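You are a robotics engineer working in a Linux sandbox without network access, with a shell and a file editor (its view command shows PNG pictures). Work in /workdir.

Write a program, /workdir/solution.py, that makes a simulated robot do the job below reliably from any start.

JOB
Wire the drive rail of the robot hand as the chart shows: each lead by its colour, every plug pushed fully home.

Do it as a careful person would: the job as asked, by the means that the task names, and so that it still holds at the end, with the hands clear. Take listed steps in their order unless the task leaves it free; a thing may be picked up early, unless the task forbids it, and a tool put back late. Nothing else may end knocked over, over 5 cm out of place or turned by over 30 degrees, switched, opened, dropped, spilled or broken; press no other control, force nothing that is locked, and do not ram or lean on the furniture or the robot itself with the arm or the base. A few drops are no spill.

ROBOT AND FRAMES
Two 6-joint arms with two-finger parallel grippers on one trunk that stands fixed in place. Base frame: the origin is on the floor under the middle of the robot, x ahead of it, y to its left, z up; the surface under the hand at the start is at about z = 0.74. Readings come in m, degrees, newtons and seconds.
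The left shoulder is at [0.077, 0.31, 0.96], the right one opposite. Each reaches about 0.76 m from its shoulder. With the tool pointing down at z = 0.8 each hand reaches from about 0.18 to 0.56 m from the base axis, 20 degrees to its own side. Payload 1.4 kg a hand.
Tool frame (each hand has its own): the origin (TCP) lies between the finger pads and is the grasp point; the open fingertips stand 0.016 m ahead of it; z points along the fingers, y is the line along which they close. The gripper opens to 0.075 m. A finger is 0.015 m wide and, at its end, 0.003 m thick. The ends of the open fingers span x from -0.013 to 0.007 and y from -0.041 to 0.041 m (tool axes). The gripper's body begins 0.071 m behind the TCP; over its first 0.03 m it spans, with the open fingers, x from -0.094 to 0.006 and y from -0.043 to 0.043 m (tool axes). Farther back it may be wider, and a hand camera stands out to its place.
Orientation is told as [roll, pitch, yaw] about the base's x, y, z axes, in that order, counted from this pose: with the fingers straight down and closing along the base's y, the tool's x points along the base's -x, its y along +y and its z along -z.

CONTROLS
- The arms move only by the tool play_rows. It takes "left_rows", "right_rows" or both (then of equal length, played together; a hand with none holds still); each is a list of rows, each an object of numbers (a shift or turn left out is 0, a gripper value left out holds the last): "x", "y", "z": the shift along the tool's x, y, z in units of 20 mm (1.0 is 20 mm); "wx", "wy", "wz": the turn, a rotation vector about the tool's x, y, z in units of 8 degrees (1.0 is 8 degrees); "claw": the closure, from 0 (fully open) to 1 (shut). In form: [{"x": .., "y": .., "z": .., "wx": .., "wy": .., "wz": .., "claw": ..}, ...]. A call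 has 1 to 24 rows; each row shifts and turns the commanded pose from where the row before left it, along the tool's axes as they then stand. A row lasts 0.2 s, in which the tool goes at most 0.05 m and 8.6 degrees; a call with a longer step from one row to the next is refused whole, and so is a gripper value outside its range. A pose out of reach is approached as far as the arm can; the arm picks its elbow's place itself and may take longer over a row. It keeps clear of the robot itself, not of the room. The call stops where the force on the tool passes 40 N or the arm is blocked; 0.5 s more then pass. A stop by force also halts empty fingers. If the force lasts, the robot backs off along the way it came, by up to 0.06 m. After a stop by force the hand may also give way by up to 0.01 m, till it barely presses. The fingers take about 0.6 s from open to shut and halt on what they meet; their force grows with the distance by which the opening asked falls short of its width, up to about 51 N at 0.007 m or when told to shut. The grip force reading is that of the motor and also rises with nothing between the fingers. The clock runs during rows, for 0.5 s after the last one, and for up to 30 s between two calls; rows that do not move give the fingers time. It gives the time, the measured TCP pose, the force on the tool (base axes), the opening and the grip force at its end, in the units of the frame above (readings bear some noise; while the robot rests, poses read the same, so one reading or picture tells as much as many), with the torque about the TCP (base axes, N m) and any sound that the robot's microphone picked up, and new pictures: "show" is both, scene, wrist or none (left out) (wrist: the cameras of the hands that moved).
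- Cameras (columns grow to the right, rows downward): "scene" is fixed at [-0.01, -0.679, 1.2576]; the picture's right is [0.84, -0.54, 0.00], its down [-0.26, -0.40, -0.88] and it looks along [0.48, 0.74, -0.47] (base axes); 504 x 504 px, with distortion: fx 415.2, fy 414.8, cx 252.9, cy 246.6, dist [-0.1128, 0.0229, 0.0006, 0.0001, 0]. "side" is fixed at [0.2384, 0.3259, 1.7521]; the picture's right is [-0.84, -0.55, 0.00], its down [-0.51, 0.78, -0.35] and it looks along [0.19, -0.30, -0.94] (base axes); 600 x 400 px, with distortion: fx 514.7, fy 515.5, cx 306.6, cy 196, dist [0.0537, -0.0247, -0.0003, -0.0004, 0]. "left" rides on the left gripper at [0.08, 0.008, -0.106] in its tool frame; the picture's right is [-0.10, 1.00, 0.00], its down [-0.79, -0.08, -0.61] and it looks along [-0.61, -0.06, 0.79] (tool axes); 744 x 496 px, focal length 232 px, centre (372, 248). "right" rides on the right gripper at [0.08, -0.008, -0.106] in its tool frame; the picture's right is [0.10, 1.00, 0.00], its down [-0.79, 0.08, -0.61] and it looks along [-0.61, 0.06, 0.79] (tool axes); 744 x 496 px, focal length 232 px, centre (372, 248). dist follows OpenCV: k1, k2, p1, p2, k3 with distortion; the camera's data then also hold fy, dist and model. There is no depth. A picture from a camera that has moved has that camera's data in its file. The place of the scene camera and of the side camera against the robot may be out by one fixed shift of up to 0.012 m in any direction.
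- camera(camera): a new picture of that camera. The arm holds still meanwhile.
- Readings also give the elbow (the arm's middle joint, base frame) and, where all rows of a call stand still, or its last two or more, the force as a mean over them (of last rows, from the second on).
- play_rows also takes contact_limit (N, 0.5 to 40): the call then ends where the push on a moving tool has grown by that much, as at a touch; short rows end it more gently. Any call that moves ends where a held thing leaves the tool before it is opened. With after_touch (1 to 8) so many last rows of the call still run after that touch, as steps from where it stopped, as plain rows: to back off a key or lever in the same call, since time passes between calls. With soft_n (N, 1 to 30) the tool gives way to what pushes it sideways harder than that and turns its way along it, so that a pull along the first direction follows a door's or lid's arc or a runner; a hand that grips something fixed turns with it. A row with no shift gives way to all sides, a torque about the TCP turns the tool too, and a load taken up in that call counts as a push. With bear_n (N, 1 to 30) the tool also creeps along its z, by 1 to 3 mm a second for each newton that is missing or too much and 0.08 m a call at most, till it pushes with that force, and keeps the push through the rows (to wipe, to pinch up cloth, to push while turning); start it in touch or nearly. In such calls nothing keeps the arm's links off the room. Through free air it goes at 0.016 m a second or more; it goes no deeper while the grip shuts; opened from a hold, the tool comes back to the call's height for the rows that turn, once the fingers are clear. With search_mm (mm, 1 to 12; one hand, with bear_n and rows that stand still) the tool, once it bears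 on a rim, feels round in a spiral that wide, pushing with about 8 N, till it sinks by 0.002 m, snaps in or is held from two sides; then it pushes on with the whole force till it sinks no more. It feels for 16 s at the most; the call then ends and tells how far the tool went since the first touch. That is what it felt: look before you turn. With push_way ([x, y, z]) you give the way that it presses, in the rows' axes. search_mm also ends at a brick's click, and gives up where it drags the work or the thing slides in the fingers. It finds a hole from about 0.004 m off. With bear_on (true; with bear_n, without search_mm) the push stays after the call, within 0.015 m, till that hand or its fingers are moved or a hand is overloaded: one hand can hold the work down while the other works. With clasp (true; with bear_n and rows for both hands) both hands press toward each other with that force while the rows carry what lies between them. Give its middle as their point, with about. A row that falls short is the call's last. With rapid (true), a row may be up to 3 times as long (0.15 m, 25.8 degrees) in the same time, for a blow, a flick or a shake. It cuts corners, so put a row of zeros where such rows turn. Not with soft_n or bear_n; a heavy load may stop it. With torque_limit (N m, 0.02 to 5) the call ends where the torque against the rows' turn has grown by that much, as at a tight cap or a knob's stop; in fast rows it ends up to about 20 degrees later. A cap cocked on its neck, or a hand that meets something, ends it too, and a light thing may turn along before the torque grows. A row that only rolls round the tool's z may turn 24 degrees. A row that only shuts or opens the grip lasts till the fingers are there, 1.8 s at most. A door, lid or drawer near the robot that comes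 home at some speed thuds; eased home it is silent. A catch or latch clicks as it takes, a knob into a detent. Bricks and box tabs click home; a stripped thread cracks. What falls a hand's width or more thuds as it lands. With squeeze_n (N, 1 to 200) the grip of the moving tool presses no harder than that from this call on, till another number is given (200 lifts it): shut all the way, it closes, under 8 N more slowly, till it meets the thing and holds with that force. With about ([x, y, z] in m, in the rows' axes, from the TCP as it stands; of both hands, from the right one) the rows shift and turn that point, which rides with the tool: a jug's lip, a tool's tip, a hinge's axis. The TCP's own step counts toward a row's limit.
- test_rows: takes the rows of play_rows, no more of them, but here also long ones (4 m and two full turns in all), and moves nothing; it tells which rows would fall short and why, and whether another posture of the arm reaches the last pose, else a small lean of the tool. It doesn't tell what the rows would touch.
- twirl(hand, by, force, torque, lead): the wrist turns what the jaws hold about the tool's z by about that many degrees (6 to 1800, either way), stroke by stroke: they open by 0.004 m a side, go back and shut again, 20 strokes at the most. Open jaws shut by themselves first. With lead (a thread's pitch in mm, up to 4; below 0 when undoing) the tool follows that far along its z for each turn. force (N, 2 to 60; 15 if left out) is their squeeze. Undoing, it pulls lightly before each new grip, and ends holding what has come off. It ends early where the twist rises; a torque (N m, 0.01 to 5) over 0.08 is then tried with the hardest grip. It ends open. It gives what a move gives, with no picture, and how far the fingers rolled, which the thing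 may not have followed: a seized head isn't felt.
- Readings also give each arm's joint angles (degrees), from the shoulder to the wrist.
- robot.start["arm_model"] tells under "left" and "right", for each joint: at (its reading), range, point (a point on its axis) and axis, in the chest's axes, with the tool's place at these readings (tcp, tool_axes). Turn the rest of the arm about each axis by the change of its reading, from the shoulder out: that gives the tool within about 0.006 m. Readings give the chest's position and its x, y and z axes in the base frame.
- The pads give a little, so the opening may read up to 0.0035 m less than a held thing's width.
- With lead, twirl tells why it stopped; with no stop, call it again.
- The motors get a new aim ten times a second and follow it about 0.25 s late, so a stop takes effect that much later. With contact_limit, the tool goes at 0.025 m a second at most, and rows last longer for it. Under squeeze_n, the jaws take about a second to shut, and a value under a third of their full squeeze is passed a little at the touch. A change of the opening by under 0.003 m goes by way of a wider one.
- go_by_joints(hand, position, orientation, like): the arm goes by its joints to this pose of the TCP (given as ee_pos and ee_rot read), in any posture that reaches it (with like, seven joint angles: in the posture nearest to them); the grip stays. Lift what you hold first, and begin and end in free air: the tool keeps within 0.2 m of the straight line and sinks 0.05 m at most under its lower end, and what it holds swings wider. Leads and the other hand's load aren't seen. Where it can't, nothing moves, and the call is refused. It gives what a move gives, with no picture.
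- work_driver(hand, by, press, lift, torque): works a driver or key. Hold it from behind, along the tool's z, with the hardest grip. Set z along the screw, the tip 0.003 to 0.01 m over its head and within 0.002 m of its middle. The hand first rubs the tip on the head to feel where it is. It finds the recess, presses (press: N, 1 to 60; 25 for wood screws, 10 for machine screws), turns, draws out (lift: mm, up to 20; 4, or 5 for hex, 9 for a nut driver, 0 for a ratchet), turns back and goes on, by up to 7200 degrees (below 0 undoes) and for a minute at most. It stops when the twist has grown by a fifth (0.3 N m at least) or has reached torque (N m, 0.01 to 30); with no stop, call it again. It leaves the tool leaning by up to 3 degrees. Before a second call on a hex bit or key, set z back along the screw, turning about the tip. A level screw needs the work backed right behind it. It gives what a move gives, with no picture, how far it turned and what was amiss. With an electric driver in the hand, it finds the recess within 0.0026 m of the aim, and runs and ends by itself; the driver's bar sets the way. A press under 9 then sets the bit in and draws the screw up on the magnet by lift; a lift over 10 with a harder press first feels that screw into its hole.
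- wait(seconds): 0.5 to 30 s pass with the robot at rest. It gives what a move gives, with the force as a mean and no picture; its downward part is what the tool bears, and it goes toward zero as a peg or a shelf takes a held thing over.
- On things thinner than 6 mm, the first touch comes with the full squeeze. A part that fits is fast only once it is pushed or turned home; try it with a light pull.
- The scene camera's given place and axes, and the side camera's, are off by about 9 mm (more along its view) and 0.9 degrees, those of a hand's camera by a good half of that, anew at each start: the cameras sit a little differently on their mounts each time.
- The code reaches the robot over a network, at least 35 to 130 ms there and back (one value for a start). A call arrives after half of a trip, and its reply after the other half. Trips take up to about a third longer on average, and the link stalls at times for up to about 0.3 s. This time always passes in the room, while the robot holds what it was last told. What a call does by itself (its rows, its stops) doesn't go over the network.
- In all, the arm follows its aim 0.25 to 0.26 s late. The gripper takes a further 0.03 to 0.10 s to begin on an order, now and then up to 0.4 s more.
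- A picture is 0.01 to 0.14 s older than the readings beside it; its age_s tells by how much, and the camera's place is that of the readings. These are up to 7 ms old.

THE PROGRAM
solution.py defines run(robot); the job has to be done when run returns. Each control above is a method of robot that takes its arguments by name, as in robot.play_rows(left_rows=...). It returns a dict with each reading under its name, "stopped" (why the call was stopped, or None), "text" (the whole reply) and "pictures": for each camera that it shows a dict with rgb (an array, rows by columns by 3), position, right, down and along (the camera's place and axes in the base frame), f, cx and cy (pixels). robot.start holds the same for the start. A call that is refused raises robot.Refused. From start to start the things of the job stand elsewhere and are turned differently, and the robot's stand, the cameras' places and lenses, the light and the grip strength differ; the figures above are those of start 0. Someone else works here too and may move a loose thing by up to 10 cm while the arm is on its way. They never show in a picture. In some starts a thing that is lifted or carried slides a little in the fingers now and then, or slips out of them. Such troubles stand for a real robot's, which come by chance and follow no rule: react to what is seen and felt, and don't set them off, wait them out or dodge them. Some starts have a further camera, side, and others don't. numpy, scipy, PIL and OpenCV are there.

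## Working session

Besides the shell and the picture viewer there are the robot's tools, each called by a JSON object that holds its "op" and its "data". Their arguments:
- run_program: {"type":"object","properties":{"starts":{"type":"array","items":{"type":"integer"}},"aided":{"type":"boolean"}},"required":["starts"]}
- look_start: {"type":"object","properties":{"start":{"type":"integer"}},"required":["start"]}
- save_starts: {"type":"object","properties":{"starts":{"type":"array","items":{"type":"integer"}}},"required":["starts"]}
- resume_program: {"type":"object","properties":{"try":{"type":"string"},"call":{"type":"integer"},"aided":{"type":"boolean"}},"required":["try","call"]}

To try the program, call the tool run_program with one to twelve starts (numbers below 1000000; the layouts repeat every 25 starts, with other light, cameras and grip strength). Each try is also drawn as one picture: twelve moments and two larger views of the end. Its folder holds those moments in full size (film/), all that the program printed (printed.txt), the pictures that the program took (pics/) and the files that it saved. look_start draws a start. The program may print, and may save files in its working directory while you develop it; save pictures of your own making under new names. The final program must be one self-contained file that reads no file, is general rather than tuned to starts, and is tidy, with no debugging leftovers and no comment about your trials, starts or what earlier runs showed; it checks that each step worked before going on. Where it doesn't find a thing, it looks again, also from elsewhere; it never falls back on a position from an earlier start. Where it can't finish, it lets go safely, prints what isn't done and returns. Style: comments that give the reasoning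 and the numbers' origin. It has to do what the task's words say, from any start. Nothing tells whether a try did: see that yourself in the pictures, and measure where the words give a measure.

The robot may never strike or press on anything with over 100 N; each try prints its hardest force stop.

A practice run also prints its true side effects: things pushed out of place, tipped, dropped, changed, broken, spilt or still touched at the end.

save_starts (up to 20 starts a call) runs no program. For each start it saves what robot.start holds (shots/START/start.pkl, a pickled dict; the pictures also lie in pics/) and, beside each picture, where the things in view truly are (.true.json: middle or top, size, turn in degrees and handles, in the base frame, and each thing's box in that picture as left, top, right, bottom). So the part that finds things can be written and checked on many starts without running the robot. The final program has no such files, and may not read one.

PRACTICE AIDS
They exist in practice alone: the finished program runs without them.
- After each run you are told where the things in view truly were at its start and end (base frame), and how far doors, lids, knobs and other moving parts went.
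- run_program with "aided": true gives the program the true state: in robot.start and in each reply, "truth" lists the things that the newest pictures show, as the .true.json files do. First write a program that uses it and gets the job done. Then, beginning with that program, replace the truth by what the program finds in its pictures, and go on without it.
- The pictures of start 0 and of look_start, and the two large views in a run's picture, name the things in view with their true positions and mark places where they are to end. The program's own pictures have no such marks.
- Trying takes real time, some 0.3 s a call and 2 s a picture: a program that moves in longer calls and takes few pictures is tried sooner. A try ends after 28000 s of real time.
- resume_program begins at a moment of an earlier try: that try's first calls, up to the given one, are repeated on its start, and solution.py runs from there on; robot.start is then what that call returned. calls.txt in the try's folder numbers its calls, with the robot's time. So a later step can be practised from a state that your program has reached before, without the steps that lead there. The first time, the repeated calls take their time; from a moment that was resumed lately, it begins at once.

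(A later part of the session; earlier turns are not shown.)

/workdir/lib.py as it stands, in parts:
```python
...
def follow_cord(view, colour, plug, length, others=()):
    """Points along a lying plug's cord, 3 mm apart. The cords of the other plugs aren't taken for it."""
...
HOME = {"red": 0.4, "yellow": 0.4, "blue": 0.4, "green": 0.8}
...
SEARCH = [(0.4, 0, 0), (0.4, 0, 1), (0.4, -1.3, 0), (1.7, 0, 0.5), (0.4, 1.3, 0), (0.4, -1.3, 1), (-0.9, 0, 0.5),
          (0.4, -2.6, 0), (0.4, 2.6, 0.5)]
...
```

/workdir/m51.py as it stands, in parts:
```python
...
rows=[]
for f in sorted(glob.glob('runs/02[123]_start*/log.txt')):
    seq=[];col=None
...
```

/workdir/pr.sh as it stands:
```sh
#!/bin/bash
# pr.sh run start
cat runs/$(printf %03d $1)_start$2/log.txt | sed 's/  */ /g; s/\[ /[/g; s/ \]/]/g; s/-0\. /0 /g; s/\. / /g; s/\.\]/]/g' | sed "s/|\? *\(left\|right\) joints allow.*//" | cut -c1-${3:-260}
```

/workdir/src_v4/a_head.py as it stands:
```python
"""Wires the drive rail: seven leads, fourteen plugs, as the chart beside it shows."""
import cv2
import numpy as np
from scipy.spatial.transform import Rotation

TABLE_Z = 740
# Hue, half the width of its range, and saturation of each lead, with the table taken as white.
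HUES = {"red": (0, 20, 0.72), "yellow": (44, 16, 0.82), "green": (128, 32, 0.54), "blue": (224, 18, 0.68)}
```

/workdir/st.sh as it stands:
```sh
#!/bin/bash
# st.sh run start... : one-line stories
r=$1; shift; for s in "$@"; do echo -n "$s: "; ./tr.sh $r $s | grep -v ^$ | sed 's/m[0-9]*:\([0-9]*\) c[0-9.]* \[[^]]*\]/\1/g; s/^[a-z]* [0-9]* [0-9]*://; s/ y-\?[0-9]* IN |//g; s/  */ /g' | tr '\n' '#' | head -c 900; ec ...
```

{"op": "run_program", "data": {"starts": [71,99,137,56,54,50,65]}}

```text
start 71: the program ran to its end; ended at 1209 s after 702 calls; force stops 0; side effects: none; picture: runs/024_start71/film.png
truly, at the start (base frame, m): red lead middle [0.343, 0.294, 0.743]; red plug middle [0.447, 0.264, 0.747], turned -119.0 degrees; red plug middle [0.424, 0.222, 0.747], turned -119.0 degrees; yellow lead middle [0.323, 0.118, 0.743]; yellow plug middle [0.412, 0.172, 0.747], turned -72.0 degrees; yellow plug middle [0.426, 0.126, 0.747], turned -72.0 degrees; blue lead middle [0.288, 0.065, 0.745]; blue plug middle [0.385, 0.062, 0.747], turned -102.0 degrees; blue plug middle [0.379, 0.027, 0.747], turned -101.0 degrees; green lead middle [0.361, -0.045, 0.743]; green plug middle [0.449, -0.04, 0.747], turned -103.0 degrees; green plug middle [0.439, -0.087, 0.747], turned -103.0 degrees; green lead middle [0.282, -0.145, 0.743]; green plug middle [0.368, -0.123, 0.747], turned -92.0 degrees; green plug middle [0.366, -0.171, 0.747], turned -92.0 degrees; green lead middle [0.27, -0.283, 0.743]
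truly, at the end (base frame, m): red lead middle [0.392, 0.177, 0.764]; red plug middle [0.481, 0.285, 0.781], turned -89.0 degrees; red plug middle [0.482, 0.069, 0.78], turned -91.0 degrees; yellow lead middle [0.395, 0.118, 0.761]; yellow plug middle [0.484, 0.207, 0.78], turned -90.0 degrees; yellow plug middle [0.484, 0.031, 0.78], turned -90.0 degrees; blue lead middle [0.395, 0.063, 0.764]; blue plug middle [0.484, 0.134, 0.78], turned -90.0 degrees; blue plug middle [0.484, -0.007, 0.78], turned -90.0 degrees; green lead middle [0.399, -0.074, 0.77]; green plug middle [0.483, -0.045, 0.78], turned -90.0 degrees; green plug middle [0.483, -0.102, 0.78], turned -89.0 degrees; green lead middle [0.399, -0.169, 0.77]; green plug middle [0.483, -0.142, 0.78], turned -90.0 degrees; green plug middle [0.483, -0.196, 0.78], turned -90.0 degrees; green lead middle [0.399, -0.264, 0.771]
seated 14 real 2116 STOP=1 pinch:=1 turn=1 gone=2

start 99: the program ran to its end; ended at 1451 s after 894 calls; force stops 1, the hardest at 40 N; side effects: none; picture: runs/024_start99/film.png
truly, at the start (base frame, m): red lead middle [0.252, 0.288, 0.744]; red plug middle [0.359, 0.307, 0.747], turned -92.0 degrees; red plug middle [0.357, 0.259, 0.747], turned -94.0 degrees; yellow lead middle [0.347, 0.255, 0.743]; yellow plug middle [0.451, 0.25, 0.747], turned -106.0 degrees; yellow plug middle [0.437, 0.204, 0.747], turned -106.0 degrees; blue lead middle [0.323, 0.129, 0.743]; blue plug middle [0.422, 0.124, 0.747], turned -107.0 degrees; blue plug middle [0.407, 0.078, 0.747], turned -107.0 degrees; green lead middle [0.35, -0.082, 0.743]; green plug middle [0.41, -0.017, 0.747], turned -57.0 degrees; green plug middle [0.434, -0.058, 0.747], turned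 -59.0 degrees; green lead middle [0.377, -0.139, 0.759]; green plug middle [0.459, -0.12, 0.748], turned -125.0 degrees; green plug middle [0.46, -0.155, 0.75], turned -10.0 degrees; green lead middle [0.352, -0.198, 0.743]
truly, at the end (base frame, m): red lead middle [0.392, 0.226, 0.762]; red plug middle [0.482, 0.335, 0.78], turned -89.0 degrees; red plug middle [0.482, 0.119, 0.78], turned -90.0 degrees; yellow lead middle [0.395, 0.169, 0.761]; yellow plug middle [0.484, 0.257, 0.78], turned -89.0 degrees; yellow plug middle [0.484, 0.081, 0.78], turned -91.0 degrees; blue lead middle [0.396, 0.112, 0.762]; blue plug middle [0.484, 0.184, 0.78], turned -90.0 degrees; blue plug middle [0.484, 0.043, 0.78], turned -90.0 degrees; green lead middle [0.399, -0.024, 0.771]; green plug middle [0.483, 0.005, 0.78], turned -90.0 degrees; green plug middle [0.483, -0.052, 0.78], turned -90.0 degrees; green lead middle [0.399, -0.119, 0.77]; green plug middle [0.483, -0.092, 0.78], turned -90.0 degrees; green plug middle [0.483, -0.146, 0.78], turned -90.0 degrees; green lead middle [0.4, -0.214, 0.765]
seated 14 real 2490 STOP=1 pinch:=2 turn=2 tip=2 way along=3

start 137: the program ran to its end; ended at 2381 s after 1691 calls; force stops 0; side effects: none; picture: runs/024_start137/film.png
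truly, at the start (base frame, m): red lead middle [0.381, 0.311, 0.743]; red plug middle [0.486, 0.282, 0.747], turned -118.0 degrees; red plug middle [0.463, 0.24, 0.747], turned -118.0 degrees; yellow lead middle [0.371, 0.113, 0.744]; yellow plug middle [0.443, 0.189, 0.747], turned -56.0 degrees; yellow plug middle [0.465, 0.152, 0.747], turned -55.0 degrees; blue lead middle [0.341, 0.046, 0.744]; blue plug middle [0.436, 0.058, 0.747], turned -98.0 degrees; blue plug middle [0.437, 0.012, 0.747], turned -95.0 degrees; green lead middle [0.408, -0.053, 0.743]; green plug middle [0.497, -0.054, 0.747], turned -106.0 degrees; green plug middle [0.483, -0.1, 0.747], turned -106.0 degrees; green lead middle [0.308, -0.181, 0.746]; green plug middle [0.389, -0.138, 0.747], turned -75.0 degrees; green plug middle [0.389, -0.177, 0.747], turned -70.0 degrees; green lead middle [0.331, -0.239, 0.745]
truly, at the end (base frame, m): red lead middle [0.446, 0.183, 0.76]; red plug middle [0.531, 0.285, 0.78], turned -88.0 degrees; red plug middle [0.531, 0.069, 0.78], turned -90.0 degrees; yellow lead middle [0.466, 0.113, 0.783]; yellow plug middle [0.533, 0.207, 0.78], turned 92.0 degrees; yellow plug middle [0.534, 0.031, 0.78], turned 90.0 degrees; blue lead middle [0.469, 0.096, 0.772]; blue plug middle [0.534, 0.134, 0.78], turned -90.0 degrees; blue plug middle [0.533, -0.006, 0.78], turned -92.0 degrees; green lead middle [0.449, -0.073, 0.769]; green plug middle [0.533, -0.045, 0.78], turned -90.0 degrees; green plug middle [0.533, -0.102, 0.78], turned -90.0 degrees; green lead middle [0.452, -0.185, 0.772]; green plug middle [0.533, -0.142, 0.78], turned -90.0 degrees; green plug middle [0.534, -0.196, 0.78], turned -90.0 degrees; green lead middle [0.451, -0.251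, 0.769]
seated 14 real 4029 NOSNAP=1 STOP=3 pinch:=10 turn=6 gone=1 again=1 steer off=8

start 56: the program ran to its end; ended at 1396 s after 818 calls; force stops 0; side effects: none; picture: runs/024_start56/film.png
truly, at the start (base frame, m): red lead middle [0.294, 0.24, 0.743]; red plug middle [0.394, 0.248, 0.748], turned -103.0 degrees; red plug middle [0.403, 0.206, 0.747], turned -98.0 degrees; yellow lead middle [0.393, 0.249, 0.743]; yellow plug middle [0.491, 0.278, 0.747], turned -89.0 degrees; yellow plug middle [0.496, 0.23, 0.747], turned -86.0 degrees; blue lead middle [0.385, 0.17, 0.743]; blue plug middle [0.483, 0.174, 0.747], turned -102.0 degrees; blue plug middle [0.474, 0.127, 0.747], turned -102.0 degrees; green lead middle [0.351, 0.035, 0.743]; green plug middle [0.437, 0.057, 0.747], turned -91.0 degrees; green plug middle [0.436, 0.009, 0.747], turned -91.0 degrees; green lead middle [0.346, -0.054, 0.743]; green plug middle [0.431, -0.029, 0.747], turned -89.0 degrees; green plug middle [0.432, -0.077, 0.747], turned -89.0 degrees; green lead middle [0.391, -0.219, 0.743]
truly, at the end (base frame, m): red lead middle [0.443, 0.277, 0.761]; red plug middle [0.532, 0.385, 0.78], turned -90.0 degrees; red plug middle [0.532, 0.169, 0.78], turned -91.0 degrees; yellow lead middle [0.446, 0.229, 0.761]; yellow plug middle [0.534, 0.307, 0.78], turned -90.0 degrees; yellow plug middle [0.534, 0.131, 0.78], turned -91.0 degrees; blue lead middle [0.446, 0.161, 0.761]; blue plug middle [0.534, 0.234, 0.78], turned -89.0 degrees; blue plug middle [0.534, 0.093, 0.78], turned -90.0 degrees; green lead middle [0.449, 0.027, 0.769]; green plug middle [0.533, 0.055, 0.78], turned -91.0 degrees; green plug middle [0.533, -0.002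, 0.78], turned -90.0 degrees; green lead middle [0.449, -0.069, 0.77]; green plug middle [0.533, -0.042, 0.78], turned -90.0 degrees; green plug middle [0.533, -0.096, 0.78], turned -90.0 degrees; green lead middle [0.449, -0.163, 0.771]
seated 14 real 2503 pinch:=2 turn=1 gone=3 way along=4

start 54: the program ran to its end; ended at 1039 s after 614 calls; force stops 0; side effects: none; picture: runs/024_start54/film.png
truly, at the start (base frame, m): red lead middle [0.348, 0.41, 0.743]; red plug middle [0.456, 0.429, 0.747], turned -93.0 degrees; red plug middle [0.453, 0.381, 0.747], turned -93.0 degrees; yellow lead middle [0.275, 0.216, 0.743]; yellow plug middle [0.374, 0.248, 0.747], turned -85.0 degrees; yellow plug middle [0.378, 0.201, 0.747], turned -85.0 degrees; blue lead middle [0.325, 0.116, 0.743]; blue plug middle [0.418, 0.149, 0.747], turned -85.0 degrees; blue plug middle [0.422, 0.101, 0.747], turned -84.0 degrees; green lead middle [0.354, 0.034, 0.743]; green plug middle [0.441, 0.048, 0.747], turned -97.0 degrees; green plug middle [0.436, 0.001, 0.747], turned -97.0 degrees; green lead middle [0.282, -0.083, 0.743]; green plug middle [0.368, -0.062, 0.747], turned -92.0 degrees; green plug middle [0.366, -0.11, 0.747], turned -92.0 degrees; green lead middle [0.326, -0.185, 0.743]
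truly, at the end (base frame, m): red lead middle [0.392, 0.276, 0.763]; red plug middle [0.482, 0.385, 0.78], turned -89.0 degrees; red plug middle [0.482, 0.169, 0.78], turned -90.0 degrees; yellow lead middle [0.395, 0.222, 0.761]; yellow plug middle [0.484, 0.307, 0.78], turned -90.0 degrees; yellow plug middle [0.484, 0.131, 0.78], turned -90.0 degrees; blue lead middle [0.394, 0.164, 0.767]; blue plug middle [0.484, 0.234, 0.78], turned -90.0 degrees; blue plug middle [0.484, 0.093, 0.78], turned -91.0 degrees; green lead middle [0.399, 0.026, 0.771]; green plug middle [0.483, 0.055, 0.78], turned -90.0 degrees; green plug middle [0.483, -0.002, 0.78], turned -90.0 degrees; green lead middle [0.399, -0.069, 0.772]; green plug middle [0.483, -0.042, 0.78], turned -90.0 degrees; green plug middle [0.483, -0.096, 0.781], turned -90.0 degrees; green lead middle [0.399, -0.163, 0.771]
seated 14 real 1965 miss=1 turn=1 way along=1

start 50: the program ran to its end; ended at 1029 s after 560 calls; force stops 0; side effects: none; picture: runs/024_start50/film.png
truly, at the start (base frame, m): red lead middle [0.295, 0.287, 0.743]; red plug middle [0.406, 0.292, 0.747], turned -100.0 degrees; red plug middle [0.393, 0.241, 0.748], turned -101.0 degrees; yellow lead middle [0.391, 0.23, 0.743]; yellow plug middle [0.495, 0.236, 0.747], turned -100.0 degrees; yellow plug middle [0.486, 0.189, 0.747], turned -100.0 degrees; blue lead middle [0.391, 0.107, 0.743]; blue plug middle [0.481, 0.148, 0.747], turned -79.0 degrees; blue plug middle [0.49, 0.101, 0.747], turned -79.0 degrees; green lead middle [0.34, -0.09, 0.743]; green plug middle [0.424, -0.061, 0.747], turned -87.0 degrees; green plug middle [0.427, -0.109, 0.747], turned -87.0 degrees; green lead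 middle [0.441, -0.128, 0.743]; green plug middle [0.493, -0.056, 0.747], turned -78.0 degrees; green plug middle [0.503, -0.103, 0.747], turned -78.0 degrees; green lead middle [0.38, -0.27, 0.743]
truly, at the end (base frame, m): red lead middle [0.442, 0.177, 0.763]; red plug middle [0.532, 0.285, 0.78], turned -90.0 degrees; red plug middle [0.531, 0.069, 0.781], turned -91.0 degrees; yellow lead middle [0.445, 0.117, 0.762]; yellow plug middle [0.534, 0.207, 0.78], turned -90.0 degrees; yellow plug middle [0.534, 0.031, 0.78], turned -90.0 degrees; blue lead middle [0.446, 0.065, 0.762]; blue plug middle [0.534, 0.134, 0.78], turned -90.0 degrees; blue plug middle [0.534, -0.007, 0.78], turned -90.0 degrees; green lead middle [0.449, -0.169, 0.772]; green plug middle [0.533, -0.142, 0.781], turned -90.0 degrees; green plug middle [0.533, -0.196, 0.78], turned -90.0 degrees; green lead middle [0.465, -0.106, 0.771]; green plug middle [0.533, -0.045, 0.78], turned -90.0 degrees; green plug middle [0.533, -0.102, 0.781], turned -90.0 degrees; green lead middle [0.449, -0.263, 0.772]
seated 14 real 1901 way along=2

start 65: the program ran to its end; ended at 1252 s after 737 calls; force stops 0; side effects: none; picture: runs/024_start65/film.png
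truly, at the start (base frame, m): red lead middle [0.305, 0.43, 0.743]; red plug middle [0.41, 0.4, 0.747], turned -119.0 degrees; red plug middle [0.387, 0.358, 0.747], turned -119.0 degrees; yellow lead middle [0.31, 0.232, 0.743]; yellow plug middle [0.388, 0.3, 0.747], turned -62.0 degrees; yellow plug middle [0.41, 0.257, 0.747], turned -62.0 degrees; blue lead middle [0.355, 0.116, 0.743]; blue plug middle [0.432, 0.124, 0.747], turned -71.0 degrees; blue plug middle [0.447, 0.079, 0.747], turned -71.0 degrees; green lead middle [0.293, 0.027, 0.743]; green plug middle [0.356, 0.09, 0.747], turned -61.0 degrees; green plug middle [0.379, 0.048, 0.747], turned -61.0 degrees; green lead middle [0.341, -0.1, 0.743]; green plug middle [0.421, -0.061, 0.747], turned -80.0 degrees; green plug middle [0.43, -0.108, 0.747], turned -80.0 degrees; green lead middle [0.23, -0.203, 0.743]
truly, at the end (base frame, m): red lead middle [0.392, 0.278, 0.762]; red plug middle [0.482, 0.385, 0.78], turned -90.0 degrees; red plug middle [0.482, 0.169, 0.78], turned -91.0 degrees; yellow lead middle [0.395, 0.218, 0.76]; yellow plug middle [0.484, 0.307, 0.78], turned -91.0 degrees; yellow plug middle [0.484, 0.131, 0.78], turned -90.0 degrees; blue lead middle [0.411, 0.192, 0.764]; blue plug middle [0.484, 0.234, 0.78], turned -90.0 degrees; blue plug middle [0.484, 0.093, 0.78], turned -91.0 degrees; green lead middle [0.399, 0.026, 0.771]; green plug middle [0.483, 0.055, 0.78], turned -90.0 degrees; green plug middle [0.483, -0.002, 0.78], turned -90.0 degrees; green lead middle [0.399, -0.069, 0.77]; green plug middle [0.483, -0.042, 0.78], turned -90.0 degrees; green plug middle [0.483, -0.096, 0.78], turned -90.0 degrees; green lead middle [0.407, -0.159, 0.76]
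seated 14 real 2235 pinch:=2 turn=1 way along=3
```

```bash
cd /workdir
./st.sh 24 71 99 56 54 50 65; ./tr.sh 24 137 | grep -v "^green" | head -c 2600; sed -i "s#runs/02\[123\]_start#runs/024_start#" m51.py; python m51.py | sed 's/  */ /g'
```

```text
71:  330 y-12 d2shut(s0.71 c0.0 a3 h1 w15.2); IN | 387 # 427 481 # 521 y5 turn 521 y-4 STOP 521 575 # 615 669 # 292 151 # m46GONE m50GONE 254 y19 d36pinch(-22,-45); 254 78 # 216 0 # (14 seats)#
99:  292 151 # 254 78 # 216 y-17 STOP d13pinch(-24,44); 216 y-19 d14pinch(-64,-12); 216 y-18 turn 216 0 # 615 669 # 521 575 # 481 y-10 d36shut(s0.68 c0.0 a-3 h2 w13.2); 481 y-9 d38shut(s0.57 c0.0 a-3 h1 w13.2); 481 y-8 d40shut(s0.81 c0.0 a-11 h3 w13.2); tip (along) 481 y-15 turn d42shut(s0.68 c0.0 a-3 h2 w13.2); 481 y-14 d44shut(s0.67 c0.0 a-2 h0 w13.2); tip 427 (along) 481 (along) # 387 330 # (14 seats)#
56:  330 387 # 427 481 # 521 575 # 615 669 # 292 151 # m38GONE m42GONE 254 y7 d31pinch(-50,7); 254 78 # 216 y2 d39shut(s0.03 c0.01 a1 h1 w3.5); (along) m60GONE 0 216 y-54 d44shut(s0.48 c0.29 a0 h1 w12.3); (along) 216 y-57 d46shut(s0.44 c0.29 a2 h1 w12.6); 216 y-58 d48shut(s0.45 c0.3 a2 h1 w12.6); 216 y-59 turn d50shut(s0.55 c0.06 a0 h1 w12.6); 216 y-48 d52shut(s0.57 c0.41 a-0 h1 w12.3); 216 y-49 d54shut(s0.03 c0.02 a1 h2 w1.8); (along) 216 y-53 d55pinch(-48,64); 216 (along) # (14 seats)#
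54:  387 330 # 427 481 # 521 575 # 615 y-13 turn 615 669 # 78 254 # 216 0 # 151 (along) 292 y-53 miss IN | # (14 seats)#
50:  151 292 # 254 78 # 216 y-13 d14shut(s0.02 c0.05 a1 h2 w5.5); (along) 216 0 # 330 387 y-10 d25shut(s0.36 c0.0 a-0 h-0 w14.8); IN | # 481 (along) 427 # 521 575 # 615 669 # (14 seats)#
65:  292 151 y-4 d4pinch(-80,5); 151 # 387 330 # 427 481 # 521 y26 turn 521 575 (along) # 669 615 (along) # 254 y17 d34pinch(-11,-49); 254 y30 d36shut(s0.33 c0.34 a1 h1 w12.3); 254 y29 d38shut(s0.24 c0.33 a1 h0 w12.3); 254 (along) 78 # 0 216 # (14 seats)#

blue 151 292: m4:292 c0.00 [-110,-273] y-5 IN | m6:151 c0.00 [-76,-206] y26 IN | 
yellow 78 254: m10:254 c0.00 [-90,-121] y47 IN | m12:78 c0.00 [-124,-130] y94 d10pinch(-35,-2); m14:78 c0.00 [-154,-143] y108 d11pinch(-48,-16); m16:78 c0.00 [-203,-170] y130 turn m18:78 c0.01 [-117,-154] y78 turn d15shut(s0.53 c0.11 a-0 h-1 w12.5); m20:78 c0.05 [-114,-160] y80 d16pinch(-65,-46); OFF[-20 -10.9 -3] m22:78 c0.10 [-137,-179] y101 d17pinch(-75,-66); OFF[-17.2 -12 -0.8] m24:78 c0.10 [-148,-188] y112 d18pinch(-64,-49); OFF[-20.8 -12.1 -0.8] m26:78 c0.12 [-151,-194] y117 turn d20shut(s0.24 c0.0 a0 h-4 w12.5); m29:78 c0.12 [-98,-178] y41 d22shut(s0.43 c0.27 a2 h0 w12.5); m36:78 c0.11 [-97,-178] y42 d24shut(s0.46 c0.26 a2 h-0 w12.5); m43:78 c0.12 [-96,-179] y40 d26shut(s0.4 c0.27 a2 h1 w12.2); m50:78 c0.12 [-97,-178] y42 d28shut(s0.46 c0.31 a3 h-0 w12.2); 
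red 0 216: m82:0 c0.00 [-58,-4] y-28 IN | m84:216 c0.00 [-62,-65] y-21 IN | 
 (13 seats) 
yellow 78 254: m98GONE m104:78 c0.26 [-97,-178] y41 d59pinch(-65,4); OFF[-26.6 2.3 -1.3] m110:78 c0.21 [-95,-184] y36 d60pinch(-65,-7); OFF[-26.2 -4.3 -4.2] m112:78 c0.21 [-97,-184] y36 d62shut(s0.52 c0.0 a4 h1 w12.5); d63shut(s0.43 c0.0 a0 h7 w12.5); m114:78 c0.14 [-105,-185] y40 d64pinch(-79,-14); OFF[-26.2 -3.2 -0.4] m116:78 c0.12 [-104,-188] y42 turn d66shut(s0.94 c0.0 a3 h0 w12.5); m118:78 c0.10 [-106,-192] y44 NOSNAP m120:78 c0.04 [-110,-174] y48 d70pinch(-84,-54)EMPTY; STOP m122:78 c0.05 [-113,-172] y54 turn d72shut(s0.79 c0.0 a3 h-1 w12.5); m124:78 c0.06 [-71,-179] y15 d74shut(s0.5 c0.0 a5 h1 w12.5); d75shut(s0.12 c0.05 a1 h7 w12.2); m126:78 c0.07 [-78,-172] y12 d76pinch(-89,-46); OFF[-19.5 -9.9 -4.3] m128:78 c0.13 [-78,-164] y14 turn d78shut(s0.52 c0.06 a3 h-4 w13.0); OFF[-6.1 3.8 -3.2] doubt 151 0.64 [-0.8 -150.6 40.3] [-0.8 -150.6 40.4] 0.52 [-0.8 -150.7 40.6] 0.39 
151:0.8/0.64 (13 seats) again 
 (13 seats) 
yellow 78 254: m143:78 c0.00 [-119,-128] y39 d81shut(s0.63 c0.0 a3 h0 w12.5); STOP STOP IN | doubt 78 0.45 [0.2 -78.6 40.7] [0.3 -78.7 40.7] 0.46 [0.2 -78.5 40.4] 0.44 
 (14 seats)
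16 3 [ 9.2 -0.2 1.1 -8.9 1.3 0. 8.1 -0.3 1.5 -17.1 -1.5 0.5] [2.5 1.1 0.9]
21 70 [ 8.7 0. 1.6 -6.6 0.2 -2. 9.7 0. 1.5 -16.3 -0. -2.9] [3.6 2.3 2.4]
26 22 [ 7.9 -0.4 1.8 -5.9 -0.2 -2.7 8. -0.2 1.6 -15.1 0.1 -4.7] [3. 1.1 1.3]
30 2 [ 6.7 0.2 1.9 -3.3 0.5 -3.5 9.7 0.1 1.1 -12. 1.1 -4.8] [5.6 1.5 0.2]
38 1 [ 8.8 -0.3 2.9 -4.2 -1.2 -1.5 7.6 0.4 1.3 -21. -0.2 -1.2] [0. 0. 0.]
99 1 [ 7.8 -0.5 3. -7.7 0.2 -2.5 6.7 0.1 2.4 -13.8 -0.9 -7.6] [0. 0. 0.]
```

```bash
cd /workdir; ls; wc -l src/*.py dbg.py solution.py; cat build.sh; cat dbg.py | head -80
```

```text
a5.py
a6.py
a7.py
all5.pkl
ba0.pkl
ba1.pkl
build.sh
dbg.py
exp1.py
exp2.py
exp3.py
exp4.py
exp5.py
exp6.py
exp7.py
exp8.py
exp9.py
explib.py
lib.py
lib_m54.py
m1.py
m10.py
m11.py
m12.py
m13.py
m14.py
m15.py
m16.py
m17.py
m18.py
m19.py
m2.py
m20.py
m21.py
m22.py
m23.py
m24.py
m25.py
m26.py
m27.py
m28.py
m29.py
m3.py
m30.py
m31.py
m32.py
m33.py
m34.py
m35.py
m36.py
m37.py
m38.py
m39.py
m4.py
m40.py
m41.py
m42.py
m43.py
m44.py
m45.py
m46.py
m47.py
m48.py
m49.py
m5.py
m50.py
m51.py
m52.py
m53.py
m54.out
m54.py
m55.py
m56.py
m57.py
m58.py
m59.py
m6.py
m60.pkl
m60.py
m61.py
m7.py
m8.py
m9.py
maps.py
masks0.pkl
ms.py
ortho.npy
partner.pkl
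partner_costs.pkl
partner_costs2.pkl
pics
plugs0.pkl
poses5.pkl
pr.sh
rl.py
runs
sheet.py
shots
sight_12_0.pkl
sight_12_4.pkl
sol_v2.py
sol_v3.py
sol_v4.py
sol_v5.py
sol_v6.py
sol_v7.py
sol_v8.py
sol_v9.py
solution.py
src
src_v4
src_v5
src_v6
st.sh
start0
state9.pkl
stiff.pkl
t67.py
tl.py
tr.sh
truth_stats.py
undef.py
up.py
v
    10 src/a_head.py
    73 src/b_geom.py
   192 src/c_rail.py
   187 src/d_plug.py
   146 src/e_cord.py
   359 src/f_hand.py
   823 src/g_job.py
    76 dbg.py
  1866 solution.py
  3732 total
#!/bin/bash
# build.sh [extra files]: library parts -> lib.py; with extra files -> solution.py
cd /workdir; cat src/*.py > lib.py
if [ $# -gt 0 ]; then cat lib.py "$@" > solution.py; fi

# ---- development only
import pickle
np.set_printoptions(suppress=True, linewidth=200, precision=1)
LOG = []
def ang(P): return Rotation.from_matrix(P.R).as_euler('xyz', degrees=True)
def tang(P): return Rotation.from_matrix(P.R @ FINGERS_DOWN).as_euler('xyz', degrees=True)
def draw(view, colour, pose, name, size=(110, 90), k=4, extra=()):
    im = cv2.resize(np.clip((view.rgb/255)**.75*280, 0, 255).astype(np.uint8), None, fx=k, fy=k, interpolation=cv2.INTER_CUBIC)
    pts, _ = outline(view, colour, pose)
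    for p in view.project(pose(pts[::2])): cv2.circle(im, tuple(np.round(p*k+(k-1)/2).astype(int)), 1, (255, 0, 255), -1)
    cv2.drawMarker(im, tuple(np.round(view.project(pose([NOSE[colour], 0, 0]))*k+(k-1)/2).astype(int)), (255, 255, 255), 0, 8)
    for e in extra: cv2.drawMarker(im, tuple(np.round(view.project(e)*k+(k-1)/2).astype(int)), (0, 255, 255), 1, 8)
    c = view.project(pose([-10, 0, 0])); x0 = int(np.clip(c[0]-size[0]/2, 0, 744-size[0]))*k; y0 = int(np.clip(c[1]-size[1]/2, 0, 496-size[1]))*k
    im = im[y0:y0+size[1]*k, x0:x0+size[0]*k][::-1, ::-1, ::-1].copy()
    cv2.putText(im, name, (4, 14), 0, .5, (255, 255, 255), 1)
    LOG.append(im); cv2.imwrite(f'd{len(LOG):03d}.png', im)
def truth_plugs(hand,reply=None):
    out=[]
    for t in (reply or hand.reply)['truth']:
        if 'plug' in t['name']:
            c=t['name'].split()[0]; L=BODY+BOOT+NOSE[c]
            out.append((c,hand.base*Pose(rot((0,0,t['yaw']+90)),1000*np.array(t['centre']))*Pose(t=(L/2-NOSE[c],0,0))))
    return out
def extra_text(h): return ' | '.join(l[:110] for l in h.reply['text'].split('\n') if not l.startswith(('left_','right_','chest','time','stops so far')) and 'joints allow' not in l)
TXT=[]
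def say(*a):
    t=' '.join(map(str,a)); TXT.append(t); open('log.txt','a').write(t+'\n')
def save_state(name,hands,**more):
    pickle.dump(([{k:(('P',v.R,v.t) if isinstance(v,Pose) else v) for k,v in h.__dict__.items() if k!='robot'} for h in hands],{k:(('P',v.R,v.t) if isinstance(v,Pose) else v) for k,v in more.items()}),open(name,'wb'))
def load_state(name,robot):
    hs,more=pickle.load(open(name,'rb')); out=[]
    fix=lambda d:{k:(Pose(v[1],v[2]) if isinstance(v,tuple) and len(v)==3 and isinstance(v[0],str) and v[0]=='P' else v) for k,v in d.items()}
    for d in hs:
        h=Hand.__new__(Hand); h.__dict__=fix(d); h.robot=robot; out.append(h)
    return out,fix(more)
def show_map(view,found,z=7,box=None):
    im=np.stack([table_map(view,np.ascontiguousarray(view.rgb[...,k]),z) for k in (2,1,0)],-1)
    im=cv2.resize(np.clip((im/255)**.75*280,0,255).astype(np.uint8),None,fx=2,fy=2,interpolation=cv2.INTER_CUBIC)
    for c,p,sh in found:
        q=(onto_plane(view,p(np.array([[-36,0,0],[NOSE[c],0,0.]])),z)-MAP_CORNER)*2+.5
        cv2.arrowedLine(im,tuple(map(int,q[0,::-1])),tuple(map(int,q[1,::-1])),(255,0,255),1,cv2.LINE_AA)
    return im[::-1,::-1]
import time
REC=[]; MAPS=[]; T0=time.time()
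def plain(v): return ('P',v.R,v.t) if isinstance(v,Pose) else v
def fmt(v): return f'{v:.2f}' if isinstance(v,(float,np.floating)) else f'{v.t}' if isinstance(v,Pose) else str(v)
def rec(view,name,colour,**kw): REC.append(dict(name=name,colour=colour,read=view.read.t,pose=plain(view.pose),white=view.white,fingers=np.packbits(view.fingers>0),**{k:plain(v) for k,v in kw.items()}))
def note(h,view,name,colour,plug,**kw):
    rec(view,name,colour,side=h.side,plug=plug,tool=h.pose,lens=h.lens,width=h.width,**kw)
    say(f"  {h.reply['time_s']:.0f} {h.side[0]} d{len(LOG)+1} {name}: {plug.t} {ang(plug)}",*[f'{k} {fmt(v)}' for k,v in kw.items()],f"w {h.width:.1f} n {view.agree}",extra_text(h))
    draw(view,colour,plug,name)
def note_map(view,name,costs=None,around=None):
    rec(view,name,None,plugs={c:[plain(p) for p in v] for c,v in view.plugs.items()})
    im=show_map(view,[(c,p,0) for c,v in view.plugs.items() for p in v],CORD)[::-1,::-1].copy()
    txt=''
    if costs is not None:
        path,length=view.paths[costs.argmin()]; txt=f'{np.sort(costs)[:3]} len {3*len(path)-3}/{length:.0f}'
        cv2.polylines(im,[np.round(path[:,::-1]*2).astype(np.int32)],False,(0,255,255),1)
    if around is not None:
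        cv2.polylines(im,[np.round((around.cord[:,:2]-MAP_CORNER)[:,::-1]*2).astype(np.int32)],False,(255,255,0),1); txt=f'{middle_of(around.plug)} {ang(around.plug)}'
    c=int(np.clip(2*(view.pose.t[1]-MAP_CORNER[1]),500,1820)); im=im[120:,c-500:c+500][::-1,::-1].copy(); MAPS.append(0); cv2.putText(im,f'{len(MAPS)} {name}',(8,700),0,1.2,(255,255,255),2)
    cv2.imwrite(f'm{len(MAPS):03d}.jpg',im)
    say(f' m{len(MAPS)}',name,txt,''.join(c[0]*len(v) for c,v in view.plugs.items()),f'n {view.agree}')
def seat_gap(view,colour,u):
    seen,share=fit_plug([view],colour,socket_pose(u),(3,0.3,0.3,.3,.3,.3)); return f'{seen.t[0]:.1f}/{share:.2f}'
MOVES=[]; LOOKS=[]; STEER=[]; _play=Hand.play
def play(self,rows):
    r=_play(self,rows); MOVES.append((self.side,plain(self.aim),plain(self.read),self.angles,self.force,len(rows),self.reply['time_s'],None if r else self.reply['text']))
    if not r: say('    STOP',self.side,self.pose.t,extra_text(self))
    return r
Hand.play=play
def dump(w):
    pickle.dump((REC,MOVES),open('rec.pkl','wb')); pickle.dump(LOOKS,open('looks.pkl','wb')); pickle.dump(STEER,open('steer.pkl','wb')); n=lambda k:sum(k in t for t in TXT)
    print(f'seated {len(w.seated)} real {time.time()-T0:.0f}',*[f'{k.strip()}={n(k)}' for k in ('miss','NOSNAP','STOP','pinch:','  turn','gone','WRONG','unsure','slid!','  tip ','again','blind','way along','steer off','POP','noway','renew refused') if n(k)])
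def mishap(hand, first): pass
```

```bash
cd /workdir; cat src/a_head.py src/b_geom.py | head -c 28000
```

```text
"""Wires the drive rail: seven leads, fourteen plugs, as the chart beside it shows."""
from collections import Counter

import cv2
import numpy as np
from scipy.spatial.transform import Rotation

TABLE_Z = 740
# Hue, half the width of its range, and saturation of each lead, with the table taken as white.
HUES = {"red": (0, 20, 0.72), "yellow": (44, 16, 0.82), "green": (128, 32, 0.54), "blue": (224, 18, 0.68)}

# ---------------------------------------------------------------- poses and pictures

class Pose:
    """A rigid placement: the columns of R are its axes, t is its origin."""

    def __init__(self, R=None, t=(0, 0, 0)):
        self.R = np.eye(3) if R is None else np.array(R, float)
        self.t = np.array(t, float)

    def __mul__(self, other):
        return Pose(self.R @ other.R, self(other.t))

    def __call__(self, points):
        return np.asarray(points, float) @ self.R.T + self.t

    def inv(self):
        return Pose(self.R.T, -self.t @ self.R)

    def moved(self, shift=(0, 0, 0), turn=(0, 0, 0)):
        """Shifted, and turned about its own origin (degrees), both in the parent's axes."""
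        return Pose(rot(turn) @ self.R, self.t + shift)


def rot(vector):
    return cv2.Rodrigues(np.radians(np.asarray(vector, float)))[0]


def turn_of(R):
    return np.degrees(Rotation.from_matrix(R).as_rotvec())


def norm(v):
    return np.linalg.norm(v, axis=-1)


def sample(image, uv, border=0):
    uv = np.asarray(uv, np.float32)
    return cv2.remap(image, uv[..., 0], uv[..., 1], cv2.INTER_LINEAR, borderValue=border)


class View:
    """One picture of a hand camera. read is its pose as told, pose the true one in the rail's frame."""

    def __init__(self, picture, white=(1, 1, 1)):
        self.white = white  #D
        self.rgb = picture["rgb"] / np.float32(white)
        self.grey = cv2.cvtColor(self.rgb, cv2.COLOR_RGB2GRAY)
        self.f = picture["f"]
        self.centre = np.array([picture["cx"], picture["cy"]]) - 0.5    # pixel middles are whole numbers
        axes = np.array([picture["right"], picture["down"], picture["along"]]).T
        self.read = Pose(Rotation.from_matrix(axes).as_matrix(), 1000 * np.array(picture["position"]))
        self.pose, self.agree = None, 0     # agree: how many patches of the rail's print confirm the pose
        self.tints = {}

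    def project(self, points, pose=None):
        pose = pose or self.pose
        local = (np.asarray(points, float) - pose.t) @ pose.R
        return self.f * local[..., :2] / np.maximum(local[..., 2:], 1) + self.centre

    def inside(self, uv, margin=2):
        return ((uv >= margin) & (uv < np.array(self.grey.shape[::-1]) - 1 - margin)).all(-1)

    def tint(self, colour):
        """How much of this lead's colour each pixel has, 0 to 1. Shade changes neither hue nor saturation."""
        if not self.tints:
            hue, saturation, value = cv2.split(cv2.cvtColor(cv2.GaussianBlur(self.rgb, (0, 0), 0.6),
                                                            cv2.COLOR_RGB2HSV))
            saturation *= value / np.maximum(value, 35)     # in the dark, noise passes for colour
            for name, (middle, half, full) in HUES.items():
                near = np.clip((half - abs((hue - middle + 180) % 360 - 180)) / 6 + 0.5, 0, 1)
                self.tints[name] = near * np.clip((saturation - 0.08) / (full - 0.08), 0, 1)
        return self.tints[colour]
```

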